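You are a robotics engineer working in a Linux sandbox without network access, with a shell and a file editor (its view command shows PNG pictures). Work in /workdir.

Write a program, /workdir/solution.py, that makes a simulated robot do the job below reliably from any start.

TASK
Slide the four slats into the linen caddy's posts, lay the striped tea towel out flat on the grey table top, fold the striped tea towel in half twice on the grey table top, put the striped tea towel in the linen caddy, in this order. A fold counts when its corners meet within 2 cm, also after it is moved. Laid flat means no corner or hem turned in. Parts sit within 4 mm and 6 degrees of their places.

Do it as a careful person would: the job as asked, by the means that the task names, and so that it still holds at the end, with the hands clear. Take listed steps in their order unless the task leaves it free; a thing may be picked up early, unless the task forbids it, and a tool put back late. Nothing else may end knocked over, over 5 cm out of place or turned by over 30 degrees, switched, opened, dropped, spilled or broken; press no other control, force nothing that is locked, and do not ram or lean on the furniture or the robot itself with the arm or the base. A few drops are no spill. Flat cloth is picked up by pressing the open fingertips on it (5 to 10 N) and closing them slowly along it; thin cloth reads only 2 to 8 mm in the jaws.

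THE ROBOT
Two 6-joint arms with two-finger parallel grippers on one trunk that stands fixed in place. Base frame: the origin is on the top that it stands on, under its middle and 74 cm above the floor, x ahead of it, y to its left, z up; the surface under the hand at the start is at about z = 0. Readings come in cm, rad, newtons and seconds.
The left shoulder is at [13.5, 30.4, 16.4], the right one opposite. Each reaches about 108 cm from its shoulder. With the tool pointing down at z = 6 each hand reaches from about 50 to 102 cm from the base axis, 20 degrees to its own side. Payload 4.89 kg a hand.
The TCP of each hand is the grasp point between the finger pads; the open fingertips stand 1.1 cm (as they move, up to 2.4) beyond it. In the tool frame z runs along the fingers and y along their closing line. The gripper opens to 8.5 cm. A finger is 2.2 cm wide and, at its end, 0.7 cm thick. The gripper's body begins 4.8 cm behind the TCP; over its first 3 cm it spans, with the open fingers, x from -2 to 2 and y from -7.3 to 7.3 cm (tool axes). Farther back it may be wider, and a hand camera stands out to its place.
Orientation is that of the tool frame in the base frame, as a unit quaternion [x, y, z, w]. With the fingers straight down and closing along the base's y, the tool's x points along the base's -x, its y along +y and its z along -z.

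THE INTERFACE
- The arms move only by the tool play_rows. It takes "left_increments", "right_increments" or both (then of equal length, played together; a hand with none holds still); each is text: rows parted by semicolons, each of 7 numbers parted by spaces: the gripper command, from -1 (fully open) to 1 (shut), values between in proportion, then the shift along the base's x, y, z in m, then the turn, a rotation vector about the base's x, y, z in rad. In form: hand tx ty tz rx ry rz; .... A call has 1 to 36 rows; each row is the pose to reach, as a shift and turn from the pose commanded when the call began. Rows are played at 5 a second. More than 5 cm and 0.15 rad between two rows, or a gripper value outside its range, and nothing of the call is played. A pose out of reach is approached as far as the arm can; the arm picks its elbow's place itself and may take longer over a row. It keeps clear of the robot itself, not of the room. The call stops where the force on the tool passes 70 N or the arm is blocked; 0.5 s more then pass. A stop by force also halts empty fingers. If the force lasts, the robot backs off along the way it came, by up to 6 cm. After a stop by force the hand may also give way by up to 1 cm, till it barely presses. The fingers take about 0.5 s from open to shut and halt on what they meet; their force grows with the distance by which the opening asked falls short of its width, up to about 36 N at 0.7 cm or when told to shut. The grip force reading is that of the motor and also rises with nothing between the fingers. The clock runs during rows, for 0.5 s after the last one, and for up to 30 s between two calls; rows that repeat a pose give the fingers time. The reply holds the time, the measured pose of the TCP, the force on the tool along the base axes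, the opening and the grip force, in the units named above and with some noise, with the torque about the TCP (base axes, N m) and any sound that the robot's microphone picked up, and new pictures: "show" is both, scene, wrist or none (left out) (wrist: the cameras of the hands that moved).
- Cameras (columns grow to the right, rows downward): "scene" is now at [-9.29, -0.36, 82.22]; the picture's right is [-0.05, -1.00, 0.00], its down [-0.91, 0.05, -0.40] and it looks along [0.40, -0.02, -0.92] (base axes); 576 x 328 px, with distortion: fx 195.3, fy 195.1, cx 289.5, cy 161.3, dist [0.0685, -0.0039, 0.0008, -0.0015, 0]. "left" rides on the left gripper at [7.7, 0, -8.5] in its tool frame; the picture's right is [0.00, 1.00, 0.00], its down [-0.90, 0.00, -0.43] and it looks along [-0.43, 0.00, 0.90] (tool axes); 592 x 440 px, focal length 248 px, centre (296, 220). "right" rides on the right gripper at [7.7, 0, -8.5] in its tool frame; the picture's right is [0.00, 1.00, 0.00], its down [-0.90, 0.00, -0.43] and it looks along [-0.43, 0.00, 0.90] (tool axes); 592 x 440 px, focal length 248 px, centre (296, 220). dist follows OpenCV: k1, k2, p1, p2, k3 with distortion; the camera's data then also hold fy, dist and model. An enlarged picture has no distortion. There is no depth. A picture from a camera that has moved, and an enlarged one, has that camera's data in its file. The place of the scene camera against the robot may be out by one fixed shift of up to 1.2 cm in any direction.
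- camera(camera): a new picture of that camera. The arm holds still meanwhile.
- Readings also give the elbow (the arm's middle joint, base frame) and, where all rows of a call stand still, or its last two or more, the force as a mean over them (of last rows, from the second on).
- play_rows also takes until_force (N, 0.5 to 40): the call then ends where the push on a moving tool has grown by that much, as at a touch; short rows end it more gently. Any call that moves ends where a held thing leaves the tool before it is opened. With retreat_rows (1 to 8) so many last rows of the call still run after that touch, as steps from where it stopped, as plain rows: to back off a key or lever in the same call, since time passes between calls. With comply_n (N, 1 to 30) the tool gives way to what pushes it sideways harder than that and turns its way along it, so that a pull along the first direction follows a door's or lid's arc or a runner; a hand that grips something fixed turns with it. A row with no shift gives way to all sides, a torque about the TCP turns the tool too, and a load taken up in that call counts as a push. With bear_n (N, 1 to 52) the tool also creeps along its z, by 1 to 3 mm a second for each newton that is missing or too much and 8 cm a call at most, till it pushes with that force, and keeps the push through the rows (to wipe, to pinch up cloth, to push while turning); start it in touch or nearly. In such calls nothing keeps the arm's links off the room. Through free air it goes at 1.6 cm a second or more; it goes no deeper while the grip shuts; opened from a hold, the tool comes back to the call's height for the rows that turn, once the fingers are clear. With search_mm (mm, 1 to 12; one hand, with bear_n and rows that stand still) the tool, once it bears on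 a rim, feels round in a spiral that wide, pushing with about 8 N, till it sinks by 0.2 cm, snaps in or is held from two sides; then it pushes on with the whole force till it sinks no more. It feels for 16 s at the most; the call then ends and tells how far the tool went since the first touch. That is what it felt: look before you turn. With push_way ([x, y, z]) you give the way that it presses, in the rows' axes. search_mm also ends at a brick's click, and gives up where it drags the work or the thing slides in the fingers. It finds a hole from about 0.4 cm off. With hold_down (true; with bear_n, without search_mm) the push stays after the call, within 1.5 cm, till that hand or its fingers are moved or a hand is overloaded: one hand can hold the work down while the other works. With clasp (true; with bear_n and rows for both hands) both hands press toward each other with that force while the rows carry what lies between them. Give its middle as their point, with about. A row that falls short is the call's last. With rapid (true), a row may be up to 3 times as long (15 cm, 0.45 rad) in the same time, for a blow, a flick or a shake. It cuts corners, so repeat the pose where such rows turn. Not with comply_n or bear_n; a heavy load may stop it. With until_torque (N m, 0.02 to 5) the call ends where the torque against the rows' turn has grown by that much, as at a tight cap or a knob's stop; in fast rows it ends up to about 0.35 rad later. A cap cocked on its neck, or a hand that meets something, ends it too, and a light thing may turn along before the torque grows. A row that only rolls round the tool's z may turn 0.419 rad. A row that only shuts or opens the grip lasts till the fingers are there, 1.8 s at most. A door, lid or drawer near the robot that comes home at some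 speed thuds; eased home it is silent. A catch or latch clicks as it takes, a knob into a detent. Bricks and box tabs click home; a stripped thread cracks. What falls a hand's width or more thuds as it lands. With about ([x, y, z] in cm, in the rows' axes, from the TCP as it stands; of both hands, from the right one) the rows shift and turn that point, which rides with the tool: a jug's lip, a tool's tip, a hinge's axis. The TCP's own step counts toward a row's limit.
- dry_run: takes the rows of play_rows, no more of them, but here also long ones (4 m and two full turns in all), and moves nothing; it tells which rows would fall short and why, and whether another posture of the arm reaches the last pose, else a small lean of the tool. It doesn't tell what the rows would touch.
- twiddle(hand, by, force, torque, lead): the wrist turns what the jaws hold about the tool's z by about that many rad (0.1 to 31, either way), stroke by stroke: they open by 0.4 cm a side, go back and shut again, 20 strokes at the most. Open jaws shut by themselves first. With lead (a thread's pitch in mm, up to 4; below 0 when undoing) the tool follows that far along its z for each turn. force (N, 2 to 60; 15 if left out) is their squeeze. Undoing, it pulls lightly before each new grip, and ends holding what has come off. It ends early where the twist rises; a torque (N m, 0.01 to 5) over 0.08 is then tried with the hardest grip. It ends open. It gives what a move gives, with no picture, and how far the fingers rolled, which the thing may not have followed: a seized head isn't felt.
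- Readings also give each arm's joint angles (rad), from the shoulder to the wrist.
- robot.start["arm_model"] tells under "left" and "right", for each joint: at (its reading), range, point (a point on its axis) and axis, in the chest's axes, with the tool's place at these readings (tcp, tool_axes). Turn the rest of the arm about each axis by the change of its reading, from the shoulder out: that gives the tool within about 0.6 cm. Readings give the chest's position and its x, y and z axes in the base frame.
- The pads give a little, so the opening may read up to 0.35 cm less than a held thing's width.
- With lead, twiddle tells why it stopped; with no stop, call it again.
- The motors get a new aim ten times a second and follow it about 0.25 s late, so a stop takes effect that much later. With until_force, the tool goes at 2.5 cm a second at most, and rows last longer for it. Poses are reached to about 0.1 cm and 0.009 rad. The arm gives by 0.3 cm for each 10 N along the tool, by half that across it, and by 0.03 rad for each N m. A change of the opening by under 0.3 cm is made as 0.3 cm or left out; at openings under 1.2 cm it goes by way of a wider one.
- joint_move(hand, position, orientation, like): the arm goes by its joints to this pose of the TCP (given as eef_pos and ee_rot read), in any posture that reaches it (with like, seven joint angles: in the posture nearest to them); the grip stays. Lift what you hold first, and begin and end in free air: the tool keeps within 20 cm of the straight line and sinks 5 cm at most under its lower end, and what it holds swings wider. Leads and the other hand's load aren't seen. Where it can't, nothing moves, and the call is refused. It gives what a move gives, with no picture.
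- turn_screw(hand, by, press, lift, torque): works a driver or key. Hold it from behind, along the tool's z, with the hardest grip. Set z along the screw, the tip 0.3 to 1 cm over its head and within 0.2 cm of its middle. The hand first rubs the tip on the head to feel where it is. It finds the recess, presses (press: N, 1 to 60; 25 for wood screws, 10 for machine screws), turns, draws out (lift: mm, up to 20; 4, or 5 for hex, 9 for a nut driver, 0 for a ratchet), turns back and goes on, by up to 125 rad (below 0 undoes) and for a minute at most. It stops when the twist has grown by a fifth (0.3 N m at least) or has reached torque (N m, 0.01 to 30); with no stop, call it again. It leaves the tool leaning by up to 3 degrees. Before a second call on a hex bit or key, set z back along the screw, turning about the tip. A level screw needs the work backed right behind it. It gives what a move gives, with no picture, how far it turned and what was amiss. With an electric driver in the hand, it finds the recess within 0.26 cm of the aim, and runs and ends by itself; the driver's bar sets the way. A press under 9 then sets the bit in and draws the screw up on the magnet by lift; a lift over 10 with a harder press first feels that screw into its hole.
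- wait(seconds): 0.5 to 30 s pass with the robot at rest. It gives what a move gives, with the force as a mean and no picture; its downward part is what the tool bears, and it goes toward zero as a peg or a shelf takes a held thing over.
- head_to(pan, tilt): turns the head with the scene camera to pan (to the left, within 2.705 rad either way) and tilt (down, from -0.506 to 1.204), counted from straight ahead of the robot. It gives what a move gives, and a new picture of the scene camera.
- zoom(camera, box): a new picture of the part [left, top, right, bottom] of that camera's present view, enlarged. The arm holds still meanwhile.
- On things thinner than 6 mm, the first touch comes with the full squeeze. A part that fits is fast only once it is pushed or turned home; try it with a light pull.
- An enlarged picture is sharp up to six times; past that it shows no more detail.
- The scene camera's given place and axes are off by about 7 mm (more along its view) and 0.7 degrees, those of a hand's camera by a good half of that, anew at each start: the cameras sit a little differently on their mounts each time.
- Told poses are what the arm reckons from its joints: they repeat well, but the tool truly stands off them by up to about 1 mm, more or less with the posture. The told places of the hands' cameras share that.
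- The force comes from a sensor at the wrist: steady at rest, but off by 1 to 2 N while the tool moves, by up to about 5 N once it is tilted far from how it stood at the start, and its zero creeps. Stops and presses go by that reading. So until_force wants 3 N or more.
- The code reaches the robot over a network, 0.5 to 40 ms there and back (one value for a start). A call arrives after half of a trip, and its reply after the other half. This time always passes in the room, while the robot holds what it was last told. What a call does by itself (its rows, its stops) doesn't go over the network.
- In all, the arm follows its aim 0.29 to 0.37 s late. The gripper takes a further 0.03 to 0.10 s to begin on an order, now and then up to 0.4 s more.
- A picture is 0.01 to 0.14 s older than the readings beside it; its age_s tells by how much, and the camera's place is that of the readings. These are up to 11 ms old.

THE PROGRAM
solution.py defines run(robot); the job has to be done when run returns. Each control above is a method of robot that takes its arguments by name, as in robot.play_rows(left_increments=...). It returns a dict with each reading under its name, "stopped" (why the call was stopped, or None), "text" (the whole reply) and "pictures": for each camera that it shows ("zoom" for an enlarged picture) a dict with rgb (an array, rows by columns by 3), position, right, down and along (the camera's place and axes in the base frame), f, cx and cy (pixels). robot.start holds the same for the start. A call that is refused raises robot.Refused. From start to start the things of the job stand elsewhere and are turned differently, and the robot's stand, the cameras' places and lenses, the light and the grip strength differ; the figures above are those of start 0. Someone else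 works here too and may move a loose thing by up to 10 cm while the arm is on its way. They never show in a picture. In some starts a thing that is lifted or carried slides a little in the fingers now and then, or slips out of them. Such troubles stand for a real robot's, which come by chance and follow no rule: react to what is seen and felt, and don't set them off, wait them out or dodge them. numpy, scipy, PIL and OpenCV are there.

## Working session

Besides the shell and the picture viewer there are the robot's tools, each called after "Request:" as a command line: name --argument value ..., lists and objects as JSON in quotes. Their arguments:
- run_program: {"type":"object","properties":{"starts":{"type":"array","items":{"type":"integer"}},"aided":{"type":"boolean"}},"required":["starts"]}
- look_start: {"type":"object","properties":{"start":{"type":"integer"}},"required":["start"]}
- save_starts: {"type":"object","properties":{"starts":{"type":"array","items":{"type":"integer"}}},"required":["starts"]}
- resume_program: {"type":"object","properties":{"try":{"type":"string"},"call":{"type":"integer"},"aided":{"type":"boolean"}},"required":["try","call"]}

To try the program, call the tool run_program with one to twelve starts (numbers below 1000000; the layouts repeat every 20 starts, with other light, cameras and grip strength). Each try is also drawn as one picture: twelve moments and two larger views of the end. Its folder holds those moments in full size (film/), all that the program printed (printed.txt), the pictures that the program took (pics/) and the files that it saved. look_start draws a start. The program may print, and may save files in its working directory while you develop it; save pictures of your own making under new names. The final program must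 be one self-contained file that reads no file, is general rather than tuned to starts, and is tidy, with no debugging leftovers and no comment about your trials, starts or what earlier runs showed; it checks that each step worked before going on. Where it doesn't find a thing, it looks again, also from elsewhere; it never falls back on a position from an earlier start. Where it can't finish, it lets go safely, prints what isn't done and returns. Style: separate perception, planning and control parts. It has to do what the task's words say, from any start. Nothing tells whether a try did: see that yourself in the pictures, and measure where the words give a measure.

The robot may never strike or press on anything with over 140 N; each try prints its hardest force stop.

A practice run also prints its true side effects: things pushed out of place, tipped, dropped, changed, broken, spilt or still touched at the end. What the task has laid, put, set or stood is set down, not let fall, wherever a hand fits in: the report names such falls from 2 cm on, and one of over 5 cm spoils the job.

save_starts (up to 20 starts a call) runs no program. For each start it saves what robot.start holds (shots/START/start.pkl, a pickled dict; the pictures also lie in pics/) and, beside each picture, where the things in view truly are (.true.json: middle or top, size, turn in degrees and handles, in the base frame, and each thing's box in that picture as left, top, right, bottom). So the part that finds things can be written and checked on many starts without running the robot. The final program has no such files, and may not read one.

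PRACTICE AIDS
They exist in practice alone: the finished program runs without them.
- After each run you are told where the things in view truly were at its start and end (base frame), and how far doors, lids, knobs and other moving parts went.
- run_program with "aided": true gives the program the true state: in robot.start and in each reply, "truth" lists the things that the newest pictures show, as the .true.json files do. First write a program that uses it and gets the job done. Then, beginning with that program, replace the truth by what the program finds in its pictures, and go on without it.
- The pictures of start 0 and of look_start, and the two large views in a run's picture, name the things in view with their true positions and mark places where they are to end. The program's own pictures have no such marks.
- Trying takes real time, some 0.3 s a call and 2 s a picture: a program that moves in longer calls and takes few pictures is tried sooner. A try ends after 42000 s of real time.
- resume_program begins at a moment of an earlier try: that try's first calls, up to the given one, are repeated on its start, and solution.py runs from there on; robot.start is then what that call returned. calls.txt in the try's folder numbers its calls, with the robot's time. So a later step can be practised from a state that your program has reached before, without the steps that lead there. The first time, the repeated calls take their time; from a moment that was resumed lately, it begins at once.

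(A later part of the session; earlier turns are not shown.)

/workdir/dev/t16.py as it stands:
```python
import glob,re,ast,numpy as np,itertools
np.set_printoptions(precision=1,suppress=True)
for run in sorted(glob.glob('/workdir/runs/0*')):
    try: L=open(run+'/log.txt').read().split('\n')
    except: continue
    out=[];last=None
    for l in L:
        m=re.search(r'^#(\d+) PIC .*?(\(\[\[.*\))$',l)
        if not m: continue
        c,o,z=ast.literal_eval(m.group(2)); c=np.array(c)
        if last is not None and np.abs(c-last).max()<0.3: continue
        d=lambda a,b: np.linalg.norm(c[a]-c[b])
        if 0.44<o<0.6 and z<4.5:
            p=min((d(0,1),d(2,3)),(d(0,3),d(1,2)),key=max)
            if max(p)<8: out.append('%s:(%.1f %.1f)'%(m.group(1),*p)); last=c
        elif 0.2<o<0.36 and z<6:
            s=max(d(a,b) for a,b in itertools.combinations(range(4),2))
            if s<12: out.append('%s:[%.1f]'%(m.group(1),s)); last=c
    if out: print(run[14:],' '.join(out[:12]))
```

Request:
run_program --starts '[60,61,62,63,64,65,66,67,68,69,70,71]' --aided true

```text
start 60: the program ran to its end; ended at 35 s after 24 calls; force stops 0; side effects: none; picture: runs/057_start60/film.png
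truly, at the start (base frame, cm): linen caddy middle [49.1, 16.6, 3.2], turned 97.0 degrees; long green slat middle [45.5, 32.9, 3.3], turned -180.0 degrees; short green slat middle [45.5, 36.3, 3.3], turned -180.0 degrees; short green slat middle [45.5, 39.7, 3.3], turned -180.0 degrees; long green slat middle [45.5, 43.1, 3.3], turned -180.0 degrees; striped tea towel middle [44.3, -17.4, 2.1], its own corners [[32.4, -19.8, 0.1], [35.9, -10.3, 0.1], [41.0, -10.1, 0.1], [53.1, -24.0, 0.1]], 21% lying open; grey table top top [27.0, -1.0, 0.0], turned 90.0 degrees; linen caddy top [49.1, 16.6, 0.8], turned 97.0 degrees; slat rack middle [45.5, 38.0, 1.1], turned 90.0 degrees
truly, at the end (base frame, cm): linen caddy middle [49.1, 16.6, 3.2], turned 97.0 degrees; long green slat middle [45.5, 32.9, 3.3], turned -180.0 degrees; short green slat middle [45.5, 36.3, 3.3], turned -180.0 degrees; short green slat middle [45.5, 39.7, 3.3], turned -180.0 degrees; long green slat middle [45.5, 43.1, 3.3], turned -180.0 degrees; striped tea towel middle [44.3, -17.4, 2.1], its own corners [[32.4, -19.8, 0.1], [35.9, -10.3, 0.1], [41.0, -10.1, 0.1], [53.1, -24.0, 0.1]], 21% lying open; grey table top top [27.0, -1.0, 0.0], turned 90.0 degrees; linen caddy top [49.1, 16.6, 0.8], turned 97.0 degrees; slat rack middle [45.5, 38.0, 1.1], turned 90.0 degrees
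FAILED the right camera's views of the caddy don't agree

start 61: the program ran to its end; ended at 432 s after 243 calls; force stops 0; side effects: none; picture: runs/057_start61/film.png
truly, at the start (base frame, cm): linen caddy middle [46.4, 8.1, 3.2], turned 91.0 degrees; long green slat middle [46.7, 23.8, 3.3], turned -177.0 degrees; short green slat middle [46.6, 27.2, 3.3], turned -177.0 degrees; short green slat middle [46.4, 30.5, 3.3], turned -177.0 degrees; long green slat middle [46.2, 33.9, 3.3], turned -177.0 degrees; striped tea towel middle [44.3, -27.4, 2.1], its own corners [[32.4, -29.8, 0.1], [35.9, -20.3, 0.1], [41.0, -20.1, 0.1], [53.1, -34.0, 0.1]], 21% lying open; grey table top top [27.0, -11.0, 0.0], turned 90.0 degrees; linen caddy top [46.4, 8.1, 0.8], turned 91.0 degrees; slat rack middle [46.5, 28.9, 1.1], turned 93.0 degrees
truly, at the end (base frame, cm): linen caddy middle [46.4, 8.2, 3.2], turned 91.0 degrees; long green slat middle [46.6, -2.7, 3.3], turned -179.0 degrees; short green slat middle [60.4, 8.4, 3.3], turned -89.0 degrees; short green slat middle [32.4, 8.1, 3.3], turned -89.0 degrees; long green slat middle [46.3, 19.2, 3.3], turned -179.0 degrees; striped tea towel middle [50.2, -62.7, 0.5], its own corners [[56.7, -54.0, 2.3], [57.4, -51.9, 0.4], [57.7, -51.8, 0.2], [57.8, -52.1, 0.1]], 26% lying open; grey table top top [27.0, -11.0, 0.0], turned 90.0 degrees; linen caddy top [46.4, 8.2, 0.8], turned 91.0 degrees; slat rack middle [46.5, 29.0, 1.1], turned 93.0 degrees
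FAILED stopped in row 4 (right hand): the held thing left the tool; the commanded pose is now the measured one

start 62: the program ran to its end; ended at 725 s after 359 calls; force stops 0; side effects: none; picture: runs/057_start62/film.png
truly, at the start (base frame, cm): linen caddy middle [46.8, 7.6, 3.2], turned 90.0 degrees; long green slat middle [46.1, 24.2, 3.3], turned 174.0 degrees; short green slat middle [46.5, 27.6, 3.3], turned 174.0 degrees; short green slat middle [46.9, 30.9, 3.3], turned 174.0 degrees; long green slat middle [47.2, 34.3, 3.3], turned 174.0 degrees; striped tea towel middle [44.3, -27.4, 2.1], its own corners [[32.4, -29.8, 0.1], [35.9, -20.3, 0.1], [41.0, -20.1, 0.1], [53.1, -34.0, 0.1]], 21% lying open; grey table top top [27.0, -11.0, 0.0], turned 90.0 degrees; linen caddy top [46.8, 7.6, 0.8], turned 90.0 degrees; slat rack middle [46.7, 29.3, 1.1], turned 84.0 degrees
truly, at the end (base frame, cm): linen caddy middle [46.8, 7.6, 3.2], turned 90.0 degrees; long green slat middle [47.0, -3.4, 3.3], turned -179.0 degrees; short green slat middle [60.7, 7.7, 3.3], turned 91.0 degrees; short green slat middle [32.9, 7.3, 3.3], turned 90.0 degrees; long green slat middle [46.8, 18.5, 3.3], turned -179.0 degrees; striped tea towel middle [48.3, 7.6, 1.4], its own corners [[37.9, 14.8, 2.3], [36.2, 12.9, 1.0], [37.1, 15.2, 0.9], [40.3, 17.4, 0.9]], 27% lying open; grey table top top [27.0, -11.0, 0.0], turned 90.0 degrees; linen caddy top [46.8, 7.6, 0.8], turned 90.0 degrees; slat rack middle [46.7, 29.3, 1.1], turned 84.0 degrees
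Spreading the towel again: stopped in row 1 (left hand): the held thing left the tool; the commanded pose is now the measured one
filled {0, 1, 2, 3}

start 63: the program ran to its end; ended at 518 s after 275 calls; force stops 0; side effects: none; picture: runs/057_start63/film.png
truly, at the start (base frame, cm): linen caddy middle [46.7, 8.1, 3.2], turned 89.0 degrees; long green slat middle [48.4, 23.9, 3.3], turned -178.0 degrees; short green slat middle [48.3, 27.3, 3.3], turned -178.0 degrees; short green slat middle [48.2, 30.7, 3.3], turned -178.0 degrees; long green slat middle [48.1, 34.1, 3.3], turned -178.0 degrees; striped tea towel middle [44.3, -27.4, 2.1], its own corners [[32.4, -29.8, 0.1], [35.9, -20.3, 0.1], [41.0, -20.1, 0.1], [53.1, -34.0, 0.1]], 21% lying open; grey table top top [27.0, -11.0, 0.0], turned 90.0 degrees; linen caddy top [46.7, 8.1, 0.8], turned 89.0 degrees; slat rack middle [48.2, 29.0, 1.1], turned 92.0 degrees
truly, at the end (base frame, cm): linen caddy middle [46.7, 8.1, 3.2], turned 89.0 degrees; long green slat middle [46.5, -2.8, 3.3], turned 179.0 degrees; short green slat middle [60.7, 7.9, 3.3], turned -91.0 degrees; short green slat middle [32.9, 8.3, 3.3], turned -91.0 degrees; long green slat middle [46.9, 19.1, 3.3], turned 179.0 degrees; striped tea towel middle [40.8, 4.4, 3.4], its own corners [[58.7, 15.5, 1.1], [33.3, 11.8, 2.3], [27.4, -6.5, 0.1], [33.3, -7.5, 7.1]], 30% lying open; grey table top top [27.0, -11.0, 0.0], turned 90.0 degrees; linen caddy top [46.7, 8.1, 0.8], turned 89.0 degrees; slat rack middle [48.2, 29.0, 1.1], turned 92.0 degrees
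filled {0, 1, 2, 3}

start 64: the program ran to its end; ended at 31 s after 21 calls; force stops 0; side effects: none; picture: runs/057_start64/film.png
truly, at the start (base frame, cm): linen caddy middle [54.1, 16.8, 3.2], turned 93.0 degrees; long green slat middle [47.8, 34.2, 3.3], turned -173.0 degrees; short green slat middle [47.4, 37.6, 3.3], turned -173.0 degrees; short green slat middle [47.0, 41.0, 3.3], turned -173.0 degrees; long green slat middle [46.6, 44.3, 3.3], turned -173.0 degrees; striped tea towel middle [49.3, -17.4, 2.1], its own corners [[37.4, -19.8, 0.1], [40.9, -10.3, 0.1], [46.0, -10.1, 0.1], [58.1, -24.0, 0.1]], 21% lying open; grey table top top [32.0, -1.0, 0.0], turned 90.0 degrees; linen caddy top [54.1, 16.8, 0.8], turned 93.0 degrees; slat rack middle [47.2, 39.3, 1.1], turned 97.0 degrees
truly, at the end (base frame, cm): linen caddy middle [54.1, 16.8, 3.2], turned 93.0 degrees; long green slat middle [47.8, 34.2, 3.3], turned -173.0 degrees; short green slat middle [47.4, 37.6, 3.3], turned -173.0 degrees; short green slat middle [47.0, 41.0, 3.3], turned -173.0 degrees; long green slat middle [46.6, 44.3, 3.3], turned -173.0 degrees; striped tea towel middle [49.3, -17.4, 2.1], its own corners [[37.4, -19.8, 0.1], [40.9, -10.3, 0.1], [46.0, -10.1, 0.1], [58.1, -24.0, 0.1]], 21% lying open; grey table top top [32.0, -1.0, 0.0], turned 90.0 degrees; linen caddy top [54.1, 16.8, 0.8], turned 93.0 degrees; slat rack middle [47.2, 39.3, 1.1], turned 97.0 degrees
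FAILED the right camera's views of the caddy don't agree

start 65: the program ran to its end; ended at 501 s after 269 calls; force stops 0; side effects: none; picture: runs/057_start65/film.png
truly, at the start (base frame, cm): linen caddy middle [45.5, 7.5, 3.2], turned 90.0 degrees; long green slat middle [42.3, 23.8, 3.3], turned 176.0 degrees; short green slat middle [42.6, 27.2, 3.3], turned 176.0 degrees; short green slat middle [42.8, 30.6, 3.3], turned 176.0 degrees; long green slat middle [43.0, 34.0, 3.3], turned 176.0 degrees; striped tea towel middle [44.3, -27.4, 2.1], its own corners [[32.4, -29.8, 0.1], [35.9, -20.3, 0.1], [41.0, -20.1, 0.1], [53.1, -34.0, 0.1]], 21% lying open; grey table top top [27.0, -11.0, 0.0], turned 90.0 degrees; linen caddy top [45.5, 7.5, 0.8], turned 90.0 degrees; slat rack middle [42.7, 28.9, 1.1], turned 86.0 degrees
truly, at the end (base frame, cm): linen caddy middle [45.5, 7.5, 3.2], turned 90.0 degrees; long green slat middle [45.6, -3.5, 3.3], turned 180.0 degrees; short green slat middle [59.5, 7.5, 3.3], turned 90.0 degrees; short green slat middle [31.6, 7.5, 3.3], turned 90.0 degrees; long green slat middle [45.4, 18.4, 3.3], turned 180.0 degrees; striped tea towel middle [45.9, 6.7, 1.2], its own corners [[34.8, 13.3, 1.9], [34.4, 11.8, 1.1], [34.7, 14.8, 0.9], [36.3, 15.7, 1.0]], 28% lying open; grey table top top [27.0, -11.0, 0.0], turned 90.0 degrees; linen caddy top [45.5, 7.5, 0.8], turned 90.0 degrees; slat rack middle [42.7, 28.9, 1.1], turned 86.0 degrees
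filled {0, 1, 2, 3}

start 66: the program ran to its end; ended at 605 s after 331 calls; force stops 0; side effects: none; picture: runs/057_start66/film.png
truly, at the start (base frame, cm): linen caddy middle [45.5, 7.5, 3.2], turned 90.0 degrees; long green slat middle [44.4, 23.2, 3.3], turned -176.0 degrees; short green slat middle [44.2, 26.6, 3.3], turned -176.0 degrees; short green slat middle [44.0, 30.0, 3.3], turned -176.0 degrees; long green slat middle [43.8, 33.4, 3.3], turned -176.0 degrees; striped tea towel middle [44.3, -27.4, 2.1], its own corners [[32.4, -29.8, 0.1], [35.9, -20.3, 0.1], [41.0, -20.1, 0.1], [53.1, -34.0, 0.1]], 21% lying open; grey table top top [27.0, -11.0, 0.0], turned 90.0 degrees; linen caddy top [45.5, 7.5, 0.8], turned 90.0 degrees; slat rack middle [44.1, 28.3, 1.1], turned 94.0 degrees
truly, at the end (base frame, cm): linen caddy middle [45.4, 7.5, 3.2], turned 90.0 degrees; long green slat middle [45.4, -3.4, 3.3], turned -180.0 degrees; short green slat middle [59.3, 7.5, 3.3], turned -90.0 degrees; short green slat middle [31.4, 7.5, 3.3], turned -90.0 degrees; long green slat middle [45.5, 18.4, 3.3], turned 180.0 degrees; striped tea towel middle [46.6, 7.4, 1.3], its own corners [[37.3, 14.3, 4.1], [35.3, 14.8, 1.0], [35.3, 14.1, 1.0], [36.9, 15.0, 0.9]], 26% lying open; grey table top top [27.0, -11.0, 0.0], turned 90.0 degrees; linen caddy top [45.4, 7.5, 0.8], turned 90.0 degrees; slat rack middle [44.1, 28.4, 1.1], turned 94.0 degrees
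Trying a slat again: stopped in row 4 (left hand): the held thing left the tool; the commanded pose is now the measured one
Trying a slat again: stopped in row 4 (left hand): the held thing left the tool; the commanded pose is now the measured one
Trying a slat again: stopped in row 16 (left hand): the held thing left the tool; the commanded pose is now the measured one
filled {0, 1, 2, 3}

start 67: the program ran to its end; ended at 390 s after 208 calls; force stops 0; side effects: none; picture: runs/057_start67/film.png
truly, at the start (base frame, cm): linen caddy middle [40.5, 7.5, 3.2], turned 90.0 degrees; long green slat middle [42.6, 23.0, 3.3], turned -178.0 degrees; short green slat middle [42.5, 26.4, 3.3], turned -178.0 degrees; short green slat middle [42.4, 29.8, 3.3], turned -178.0 degrees; long green slat middle [42.3, 33.2, 3.3], turned -178.0 degrees; striped tea towel middle [39.3, -27.4, 2.1], its own corners [[27.4, -29.8, 0.1], [30.9, -20.3, 0.1], [36.0, -20.1, 0.1], [48.1, -34.0, 0.1]], 21% lying open; grey table top top [22.0, -11.0, 0.0], turned 90.0 degrees; linen caddy top [40.5, 7.5, 0.8], turned 90.0 degrees; slat rack middle [42.4, 28.1, 1.1], turned 92.0 degrees
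truly, at the end (base frame, cm): linen caddy middle [40.5, 7.5, 3.2], turned 90.0 degrees; long green slat middle [40.5, -3.5, 3.3], turned 180.0 degrees; short green slat middle [54.5, 7.4, 3.3], turned -90.0 degrees; short green slat middle [26.6, 7.4, 3.3], turned -90.0 degrees; long green slat middle [40.6, 18.4, 3.3], turned 180.0 degrees; striped tea towel middle [43.4, -54.8, -0.4], its own corners [[49.1, -71.5, -7.5], [50.3, -73.8, -6.5], [50.9, -32.9, 0.2], [51.2, -33.1, 0.1]], 46% lying open; grey table top top [22.0, -11.0, 0.0], turned 90.0 degrees; linen caddy top [40.5, 7.5, 0.8], turned 90.0 degrees
FAILED a pose is out of reach

start 68: the program ran to its end; ended at 667 s after 326 calls; force stops 0; side effects: none; picture: runs/057_start68/film.png
truly, at the start (base frame, cm): linen caddy middle [48.4, 7.9, 3.2], turned 92.0 degrees; long green slat middle [44.3, 23.7, 3.3], turned -179.0 degrees; short green slat middle [44.3, 27.1, 3.3], turned -179.0 degrees; short green slat middle [44.2, 30.5, 3.3], turned -179.0 degrees; long green slat middle [44.2, 33.9, 3.3], turned -179.0 degrees; striped tea towel middle [44.3, -27.4, 2.1], its own corners [[32.4, -29.8, 0.1], [35.9, -20.3, 0.1], [41.0, -20.1, 0.1], [53.1, -34.0, 0.1]], 21% lying open; grey table top top [27.0, -11.0, 0.0], turned 90.0 degrees; linen caddy top [48.4, 7.9, 0.8], turned 92.0 degrees; slat rack middle [44.3, 28.8, 1.1], turned 91.0 degrees
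truly, at the end (base frame, cm): linen caddy middle [48.3, 7.9, 3.2], turned 92.0 degrees; long green slat middle [48.7, -3.0, 3.3], turned -178.0 degrees; short green slat middle [62.3, 8.4, 3.3], turned 92.0 degrees; short green slat middle [34.4, 7.2, 3.3], turned 92.0 degrees; long green slat middle [48.0, 18.9, 3.3], turned -178.0 degrees; striped tea towel middle [49.4, 8.0, 1.3], its own corners [[39.1, 16.6, 0.9], [38.7, 15.6, 1.0], [38.3, 14.7, 2.2], [40.5, 12.7, 4.2]], 27% lying open; grey table top top [27.0, -11.0, 0.0], turned 90.0 degrees; linen caddy top [48.3, 7.9, 0.8], turned 92.0 degrees; slat rack middle [44.3, 28.8, 1.1], turned 90.0 degrees
Spreading the towel again: stopped in row 1 (left hand): the held thing left the tool; the commanded pose is now the measured one
filled {0, 1, 2, 3}

start 69: the program ran to its end; ended at 548 s after 278 calls; force stops 0; side effects: none; picture: runs/057_start69/film.png
truly, at the start (base frame, cm): linen caddy middle [40.5, 7.5, 3.2], turned 90.0 degrees; long green slat middle [38.7, 22.7, 3.3], turned -179.0 degrees; short green slat middle [38.7, 26.1, 3.3], turned -179.0 degrees; short green slat middle [38.6, 29.5, 3.3], turned -179.0 degrees; long green slat middle [38.6, 32.9, 3.3], turned -179.0 degrees; striped tea towel middle [39.3, -27.4, 2.1], its own corners [[27.4, -29.8, 0.1], [30.9, -20.3, 0.1], [36.0, -20.1, 0.1], [48.1, -34.0, 0.1]], 21% lying open; grey table top top [22.0, -11.0, 0.0], turned 90.0 degrees; linen caddy top [40.5, 7.5, 0.8], turned 90.0 degrees; slat rack middle [38.6, 27.8, 1.1], turned 91.0 degrees
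truly, at the end (base frame, cm): linen caddy middle [40.5, 7.5, 3.2], turned 90.0 degrees; long green slat middle [40.5, -3.5, 3.3], turned 180.0 degrees; short green slat middle [54.5, 7.5, 3.3], turned -90.0 degrees; short green slat middle [26.5, 7.4, 3.3], turned -90.0 degrees; long green slat middle [40.6, 18.4, 3.3], turned -180.0 degrees; striped tea towel middle [40.5, 7.7, 1.6], its own corners [[30.1, 11.7, 3.2], [28.9, 11.3, 1.1], [29.6, 15.2, 1.0], [31.2, 15.9, 0.9]], 25% lying open; grey table top top [22.0, -11.0, 0.0], turned 90.0 degrees; linen caddy top [40.5, 7.5, 0.8], turned 90.0 degrees; slat rack middle [38.6, 27.8, 1.1], turned 91.0 degrees
Spreading the towel again: the fingers don't get hold of the towel
filled {0, 1, 2, 3}

start 70: the program crashed; ended at 491 s after 259 calls; force stops 0; side effects: striped tea towel is still touched; picture: runs/057_start70/film.png
truly, at the start (base frame, cm): linen caddy middle [45.5, 7.5, 3.2], turned 90.0 degrees; long green slat middle [42.0, 23.6, 3.3], turned 176.0 degrees; short green slat middle [42.3, 27.0, 3.3], turned 176.0 degrees; short green slat middle [42.5, 30.4, 3.3], turned 176.0 degrees; long green slat middle [42.8, 33.8, 3.3], turned 176.0 degrees; striped tea towel middle [44.3, -27.4, 2.1], its own corners [[32.4, -29.8, 0.1], [35.9, -20.3, 0.1], [41.0, -20.1, 0.1], [53.1, -34.0, 0.1]], 21% lying open; grey table top top [27.0, -11.0, 0.0], turned 90.0 degrees; linen caddy top [45.5, 7.5, 0.8], turned 90.0 degrees; slat rack middle [42.4, 28.7, 1.1], turned 86.0 degrees
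truly, at the end (base frame, cm): linen caddy middle [45.4, 7.5, 3.2], turned 90.0 degrees; long green slat middle [45.4, -3.5, 3.3], turned 180.0 degrees; short green slat middle [59.3, 7.5, 3.3], turned 90.0 degrees; short green slat middle [31.4, 7.5, 3.3], turned 90.0 degrees; long green slat middle [45.3, 18.4, 3.3], turned -180.0 degrees; striped tea towel middle [47.9, -32.3, 0.4], its own corners [[60.1, -55.4, 1.9], [32.5, -55.1, 1.4], [33.8, -9.7, 1.4], [61.2, -12.5, 3.3]], 96% lying open; grey table top top [27.0, -11.0, 0.0], turned 90.0 degrees; linen caddy top [45.4, 7.5, 0.8], turned 90.0 degrees
Traceback (most recent call last):
  File "solution.py", line 1839, in run
    try: go(robot)
         ~~^^^^^^^
  File "solution.py", line 1863, in go
    t = f.spread(); stage('flat')
  File "solution.py", line 1608, in spread
    self.lay_out()
    ~~~~~~~~~~~~^^
  File "solution.py", line 1860, in timed
    if time.time() - T0 > 22 * 60: raise SystemError('too slow')
                                   ^^^^^^^^^^^^^^^^^^^^^^^^^^^^^
SystemError: too slow

start 71: the program ran to its end; ended at 693 s after 396 calls; force stops 0; side effects: none; picture: runs/057_start71/film.png
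truly, at the start (base frame, cm): linen caddy middle [45.5, 7.5, 3.2], turned 90.0 degrees; long green slat middle [42.7, 23.5, 3.3], turned -174.0 degrees; short green slat middle [42.3, 26.9, 3.3], turned -174.0 degrees; short green slat middle [41.9, 30.3, 3.3], turned -174.0 degrees; long green slat middle [41.6, 33.7, 3.3], turned -174.0 degrees; striped tea towel middle [44.3, -27.4, 2.1], its own corners [[32.4, -29.8, 0.1], [35.9, -20.3, 0.1], [41.0, -20.1, 0.1], [53.1, -34.0, 0.1]], 21% lying open; grey table top top [27.0, -11.0, 0.0], turned 90.0 degrees; linen caddy top [45.5, 7.5, 0.8], turned 90.0 degrees; slat rack middle [42.1, 28.6, 1.1], turned 96.0 degrees
truly, at the end (base frame, cm): linen caddy middle [45.5, 7.4, 3.2], turned 90.0 degrees; long green slat middle [45.5, -3.6, 3.3], turned 180.0 degrees; short green slat middle [59.5, 7.2, 3.3], turned -90.0 degrees; short green slat middle [31.6, 7.2, 3.3], turned -90.0 degrees; long green slat middle [45.6, 18.4, 3.3], turned 180.0 degrees; striped tea towel middle [46.7, 6.8, 1.3], its own corners [[34.1, 12.9, 1.5], [35.8, 14.0, 1.8], [36.5, 14.9, 0.9], [36.4, 14.4, 1.0]], 28% lying open; grey table top top [27.0, -11.0, 0.0], turned 90.0 degrees; linen caddy top [45.5, 7.4, 0.8], turned 90.0 degrees; slat rack middle [42.1, 28.4, 1.1], turned 96.0 degrees
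Trying a slat again: stopped in row 12 (left hand): the held thing left the tool; the commanded pose is now the measured one
Trying a slat again: stopped in row 4 (left hand): the held thing left the tool; the commanded pose is now the measured one
Trying a slat again: stopped in row 7 (left hand): the held thing left the tool; the commanded pose is now the measured one
filled {0, 1, 2, 3}
```

```bash
cd /workdir && ls && wc -l src/* && ls dev && ls runs | tail -15 && python3 dev/t16.py | tail -30
```

```text
__pycache__
build.sh
dev
old
pics
runs
shots
solution.py
src
start0
v
   53 src/00_head.py
  107 src/10_geometry.py
   63 src/20_view.py
  306 src/30_rigid.py
  190 src/40_cloth.py
   92 src/50_poses.py
   81 src/52_slat_plans.py
  153 src/54_towel_plans.py
  131 src/60_control.py
  144 src/70_survey.py
  177 src/72_slats.py
  258 src/74_towel.py
 1755 total
base0.py
base10.py
base11.py
base12.py
base6.py
base7.py
base8.py
base9.py
common.py
e1.py
e2.py
e3.py
e4.py
e5.py
e6.py
e7.py
ed.py
harness.py
lg.sh
lib.py
looks.py
lp.sh
mont.py
peeks.py
sh.sh
smoke.py
t1.py
t10.py
t11.py
t12.py
t13.py
t14.py
t15.py
t16.py
t17.py
t2.py
t3.py
t4.py
t5.py
t6.py
t7.py
t8.py
t9.py
x1.py
x2.py
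x3.py
x4.py
x5.py
x6.py
x7.py
x8.py
y1.py
056_start49
056_start52
056_start54
057_start60
057_start61
057_start62
057_start63
057_start64
057_start65
057_start66
057_start67
057_start68
057_start69
057_start70
057_start71
037_start2 19:(2.2 0.7) 36:(3.5 0.6) 49:[4.4] 52:[4.3] 55:[4.3] 58:[4.4]
039_start2 2:(2.0 0.7) 10:(2.0 0.4) 14:(2.2 0.4) 19:(2.1 0.2) 25:(1.4 0.2) 29:(1.7 0.2) 34:(1.0 0.2) 44:(1.2 0.3) 55:(1.5 0.2) 59:(1.7 0.3) 64:(1.7 0.5)
041_start2 28:(3.1 2.4) 32:(3.2 2.3)
042_start2 26:(1.5 2.4) 30:(1.5 2.0) 55:[4.0] 59:[3.9]
044_start2 26:(0.6 1.2) 30:(0.2 1.7)
045_start2 38:(4.8 1.9) 52:(4.5 1.9) 60:[4.7] 73:[4.3] 79:[4.5]
046_start2 39:(5.5 2.6) 53:(6.0 2.5) 61:[7.9] 74:[8.1] 80:[8.2] 83:[8.2]
047_start2 22:(0.4 0.8) 34:[3.7] 45:[4.1] 51:[5.1]
048_start1 22:(1.7 0.2) 27:(1.7 0.4) 34:[9.8] 37:[10.3] 45:[9.2] 51:[4.9] 56:[4.9]
049_start2 2:(0.4 0.8)
050_start2 2:(0.4 0.8)
051_start2 21:(0.4 0.9) 27:(0.3 1.1)
052_start1 21:(1.7 0.3) 27:(2.0 0.2)
053_start2 29:(0.4 0.9) 35:(0.2 1.4)
054_start1 28:(1.9 0.2) 34:(2.1 0.2)
055_start2 29:(0.4 0.9) 34:(0.6 0.9) 47:[2.1] 51:[1.8] 57:[1.8] 65:[2.0] 68:[1.8]
056_start43 239:(3.2 0.4) 258:[4.3] 273:[3.8]
056_start44 254:(1.5 1.5) 273:[3.2]
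056_start45 465:(3.6 0.6) 484:[3.5] 499:[10.6]
056_start46 335:(0.3 2.5) 354:[3.1] 369:[3.1]
056_start48 290:(1.1 2.1) 309:[4.7] 324:[5.4]
056_start49 348:(1.1 1.9) 367:[2.2] 382:[1.7]
057_start61 208:(2.0 0.5) 222:(3.5 0.5) 226:[3.8] 232:[3.2]
057_start62 302:(4.4 0.5) 316:(3.7 0.5) 320:[4.1] 326:[2.3] 339:[2.2] 343:[1.7] 356:[6.1]
057_start63 218:(2.8 0.5) 232:(4.0 0.5)
057_start65 212:(3.4 0.8) 226:(3.1 0.7) 230:[4.0] 236:[2.5] 249:[2.4] 261:[4.3]
057_start66 273:(3.9 1.2) 287:(3.7 1.4) 291:[4.6] 297:[5.3] 311:[5.1] 323:[3.7]
057_start68 269:(0.9 0.4) 287:[4.9] 293:[4.1] 306:[4.3] 318:[5.3]
057_start69 221:(3.9 0.7) 235:(3.9 0.8) 239:[5.3] 245:[5.8] 258:[5.9]
057_start71 339:(1.0 1.2) 353:(1.2 1.2) 357:[2.1] 363:[1.9] 376:[1.6] 380:[1.7] 388:[3.2]
```

```bash
cd /workdir && cat src/74_towel.py
```

```text
# ======================================================================================
# The job: the towel
# ======================================================================================

TUNE = dict(aside=4.0, overhang=2.4, level=1.3, sway=0.0)


def peek(tag=''):
    pass


class ClothHands:
    """The ways in which the hands take hold of cloth, move it and let it go."""

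    def __init__(self, arms):
        self.arms = arms

    def holds(self, hand):
        return self.arms.widths[hand] == 0.0 and self.arms.opening(hand) > 0.06

    def check(self, hands):
        if not all(map(self.holds, hands)):
            raise Setback("the towel is not in the fingers")

    def touch(self, hand):
        free = self.arms.force(hand)[2]
        for _ in range(3):
            self.arms.push(hand, -3.0 * UP, 4.0)
            if self.arms.force(hand)[2] > free + 0.9:
                return

    def pinch(self, poses, width=PINCH_OPENING):
        """Press the open fingertips on the cloth and close them along it; tells whether they hold it."""
        arms = self.arms
        arms.travel({hand: pose.shifted(1.5 * UP) for hand, pose in poses.items()}, width=width)
        for hand in poses:
            self.touch(hand)
        widths = np.r_[np.arange(width, 2.6, -0.45), 2.1, 1.4, 0.0]
        rises = [tip_reach(each) - tip_reach(width) - 0.2 + 0.02 * (k % 2) for k, each in enumerate(widths)]
        arms.follow({hand: [arms.aims[hand].shifted(rise * UP) for rise in rises] for hand in poses},
                    {hand: widths for hand in poses})
        arms.shift(poses, 2.0 * UP)
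        return all(map(self.holds, poses))

    def carry(self, *stances, step=2.5):
        self.arms.lead(*stances, step=step)
        self.check(stances[0].poses())

    def pull(self):
        """The force with which the towel draws the two hands together."""
        return (self.arms.force(RIGHT)[1] - self.arms.force(LEFT)[1]) / 2

    def tighten(self, step):
        """Draw the hands apart until the cloth between them is taut; returns their span."""
        self.arms.rest()
        slack, rail = self.pull(), Rail.of(self.arms.aims)
        while rail.span < 51.0 and self.pull() < slack + 1.3:
            rail = replace(rail, span=rail.span + step)
            self.carry(rail)
        return rail.span

    def shake(self, hands):
        swings = 4.8 * np.sin(np.arange(1, 13) * np.pi / 2)
        self.arms.follow({hand: [self.arms.aims[hand].shifted([swing, 0.0, 0.0]) for swing in swings] for hand in hands})
        self.arms.rest(1.5)
        self.check(hands)

    def stroke_off(self, width, length, height):
        """Open both hands, and stroke the cloth that was in them flat toward the robot."""
        self.arms.grip(HANDS, width)
        low = replace(Rail.of(self.arms.aims), z=height + tip_reach(width) - FINGERTIP)
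        self.arms.lead(low, replace(low, x=low.x - length), replace(low, x=low.x - length, z=4.0), step=1.5)


class TowelFolder:
    """Spreads the towel, folds it twice and lays it in the caddy."""

    def __init__(self, arms, cameras, watch):
        self.arms, self.cameras, self.watch = arms, cameras, watch
        self.hands = ClothHands(arms)
        self.room = None

    def overview(self, hand, y):
        """A picture of the free part of the table; the other hand stays put if it holds the towel."""
        idle = {other: OUT_OF_THE_WAY[other] for other in HANDS if not self.hands.holds(other)}
        self.arms.travel(idle | {hand: viewpoint([43.0, y, 0.0], 0.0, 0.15, 54.0)}, width=FULL_OPENING)
        self.arms.rest()
        return self.cameras.look(hand, block((47.0, self.watch.caddy.pose.place[1] - 46.0), (28.0, 42.0), 0.0))

    def look(self, hand=RIGHT):
        view = self.overview(hand, self.watch.caddy.pose.place[1] - (41.0 if hand == RIGHT else 21.0))
        self.room = self.room or find_room(view, self.watch.caddy)
        towel = Towel.seen_in(view, self.room)
        if towel is None:
            raise Setback("the towel is not to be seen")
        return towel

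    def spread(self):
        for _ in range(14):
            towel = self.look()
            if towel.lies_flat():
                return towel
            try:
                ends = hem_ends(towel, self.room)
                if ends:
                    self.take_hem(ends)
                else:
                    self.take_up(towel)
                self.lay_out()
            except Setback as setback:
                print(f"Spreading the towel again: {setback}")
                self.let_go()
        raise Setback("the towel doesn't lie flat")

    def take_hem(self, ends):
        self.hands.pinch({hand: corner_pinch(hand, ends[hand]) for hand in HANDS})
        for hand in HANDS:
            if not self.hands.holds(hand):
                self.take_corner(hand, ends[hand])

    def take_corner(self, hand, corner):
        if not (self.hands.pinch({hand: corner_pinch(hand, corner)})
                or self.hands.pinch({hand: corner_pinch(hand, corner, 1.2)}, CREASE_OPENING)):
            raise Setback("the fingers don't get hold of the towel")

    def take_up(self, towel):
        """Draw the towel out by one corner, so that the other hand finds a second one."""
        choice = first_hold(towel, self.room)
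        if choice is None:
            raise Setback("the towel is out of reach")
        holder = choice[0]
        self.arms.travel(OUT_OF_THE_WAY)
        self.take_corner(*choice)
        self.trail(holder)
        corner = second_hold(self.look(OTHER[holder]), self.room, OTHER[holder], self.arms.aims[holder].place)
        if corner is None:
            raise Setback("no second corner is within reach")
        self.take_corner(OTHER[holder], corner)

    def trail(self, hand):
        """Let the towel hang from one hand and draw it out along the table."""
        arms, room = self.arms, self.room
        start, end = np.array([44.0, room.left - 6.0]), np.array([44.0, max(room.right + 4.0, room.left - 60.0)])
        while not within_reach(hand, at_height(end, CLEAR_HEIGHT)):
            end[1] += 1.0
        while reach_to_spare(hand, at_height(start, 58.0)) < 0.0 and start[0] > 25.0:
            start[0] -= 1.0
        arms.travel({OTHER[hand]: OUT_OF_THE_WAY[OTHER[hand]]})
        arms.move({hand: raised(arms.aims[hand], 22.0)}, {hand: tip_pose(start, 55.0, np.pi / 2)})
        self.hands.shake([hand])
        arms.move({hand: tip_pose(end, 0.6, np.pi / 2)}, step=3.5)

    def lay_out(self):
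        """Stretch the towel between the hands and draw it over the far edge onto the table."""
        arms, hands = self.arms, self.hands
        aloft = replace(hanging_rail(self.room, Rail.of(arms.aims).span - 1.0, 36.0), x=48.0)
        arms.move({hand: raised(arms.aims[hand], 18.0) for hand in HANDS}, aloft.poses(), step=3.5)
        span = hands.tighten(0.8)
        hands.carry(replace(aloft, span=span - 0.8))
        hands.shake(HANDS)
        beyond = hanging_rail(self.room, span - 0.4, 31.0)
        hands.carry(beyond, step=3.0)
        arms.rest()
        hands.carry(replace(beyond, x=beyond.x - 2.0, z=18.0), spreading_rail(self.room, beyond.span))
        hands.stroke_off(PINCH_OPENING, 4.5, 0.4)

    def fold_lengthwise(self, towel):
        """Lift the towel by its middle line and lay it down with its right end over the table's right edge."""
        arms, hands, room = self.arms, self.hands, self.room
        crease = crease_rail(towel)
        hands.pinch(crease.poses(), CREASE_OPENING)
        hands.check(HANDS)
        hands.carry(replace(crease, z=18.0, span=crease.span - 0.4))
        beyond = hanging_rail(room, hands.tighten(0.4), 18.0)
        hands.carry(beyond)
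        arms.rest()
        laid = Rail(room.far - 25.0, room.right - TUNE['overhang'] + TOWEL_LONG / 2 + 0.2, 0.6, beyond.span)
        hands.carry(replace(beyond, x=beyond.x - 2.0, z=6.0), replace(beyond, x=room.far - 10.0, z=2.0),
                    replace(laid, x=laid.x + 5.0, z=1.0), laid, step=2.0)
        hands.stroke_off(3.0, 5.0, 0.85)
        return self.look()

    def take_overhang(self, x):
        """Take what hangs over the table's right edge by its faces; returns how deep it is in the jaws."""
        arms, edge = self.arms, self.room.right
        arms.travel(Hold(x, edge - 10.0, 11.0, 0.75).poses(), width=4.5)
        arms.rest()
        view = self.cameras.look(RIGHT, block((x - 2.0, edge), (12.0, 6.0), -4.0))
        overhang = overhang_in(view, self.room, x)
        hold = Hold(x, edge - 0.1, 0.3, TUNE['level'])
        arms.lead(replace(hold, y=edge - 5.0, z=-0.3), step=3.5)
        arms.lead(hold, step=1.5)
        arms.grip([RIGHT], 0.0)
        self.hands.check([RIGHT])
        peek('gripped')
        return hold, overhang - 0.1

    def fold_across(self, strip):
        """Turn the overhanging end of the strip over onto its other end."""
        arms, corners = self.arms, strip.oblong()
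        hold, depth = self.take_overhang(corners[FAR_RIGHT][0] - 0.5 - TUNE['aside'])
        laid = Hold(corners[FAR_LEFT][0] - 0.1 - TUNE['aside'], corners[FAR_LEFT][1] - 0.5 - depth, 1.6, -1.05)

        def on_the_way(part, height, tilt, sway=0.0):
            return Hold(hold.x + part * (laid.x - hold.x) + sway, hold.y + part * (laid.y - hold.y), height, tilt)

        self.hands.carry(on_the_way(0.2, 10.0, 0.6), on_the_way(0.5, 18.5, 0.0, TUNE['sway']))
        peek('top')
        self.hands.carry(on_the_way(0.8, 13.0, -0.5, TUNE['sway']), on_the_way(0.96, 5.0, -1.0, TUNE['sway'] / 2), laid, step=2.0)
        peek('laid')
        arms.grip([RIGHT], 1.6)
        arms.lead(replace(laid, y=laid.y + depth + 2.0), step=1.0)
        arms.lead(replace(laid, y=laid.y + depth + 3.0, z=10.0))
        return self.look()

    def slide_to_edge(self, pack):
        """Slide the folded towel under two fingertips until its fold stands out over the table's right edge."""
        arms, corners = self.arms, pack.oblong()
        along = unit(corners[[NEAR_LEFT, FAR_LEFT]].sum(axis=0) - corners[[NEAR_RIGHT, FAR_RIGHT]].sum(axis=0))
        place = corners[[NEAR_RIGHT, FAR_RIGHT]].mean(axis=0) + 5.0 * along
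        arms.travel({RIGHT: tip_pose(place, 2.0, heading(along))}, width=7.5)
        self.hands.touch(RIGHT)
        goal = hand_pose([place[0], self.room.right + 5.0 - 2.8, arms.aims[RIGHT].place[2]], np.pi / 2)
        arms.follow(straight_paths(arms.aims, {RIGHT: goal}, 1.2), bear_n=4.0)
        arms.aims[RIGHT] = arms.pose(RIGHT)
        return place[0]

    def stow(self, pack):
        """Carry the folded towel by its fold and draw it over the caddy's near wall onto its floor."""
        arms, hands, edge = self.arms, self.hands, self.room.right
        hold, depth = self.take_overhang(self.slide_to_edge(pack))
        hands.carry(Hold(hold.x, edge + 5.0, 10.0, 0.6), Hold(hold.x, edge + 12.0, 29.0))
        peek('hanging')
        caddy = self.watch.caddy.pose
        yaw = wrap(caddy.yaw, np.pi)

        def over(along, height, tilt=0.0):
            return Hold(*caddy.place + spin(yaw).apply([along, 0.0, height]), tilt, yaw + np.pi / 2)

        hands.carry(over(-18.0, 29.0), step=3.0)
        arms.rest()
        hands.carry(over(-17.0, 23.0), over(-7.0, 19.0, 0.3), over(0.0, 12.0, 0.5), step=2.0)
        peek('wall')
        hands.carry(over(3.0, 7.0, 0.5), over(7.0, 3.5, 0.3), over(9.0, 2.4, 0.15), step=1.5)
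        peek('in')
        arms.grip([RIGHT], 2.0)
        arms.lead(over(10.2, 3.8, 0.1), over(10.2, 10.0), step=1.5)

    def let_go(self):
        """After a setback: lay down what is still held, and open both hands."""
        arms, holds = self.arms, self.hands.holds
        for hand in sorted(HANDS, key=holds):
            if holds(hand) and not holds(OTHER[hand]) and arms.aims[hand].place[2] > FINGERTIP + 3.0:
                self.trail(hand)
            arms.grip([hand], PINCH_OPENING)
            arms.travel({hand: OUT_OF_THE_WAY[hand]})
```

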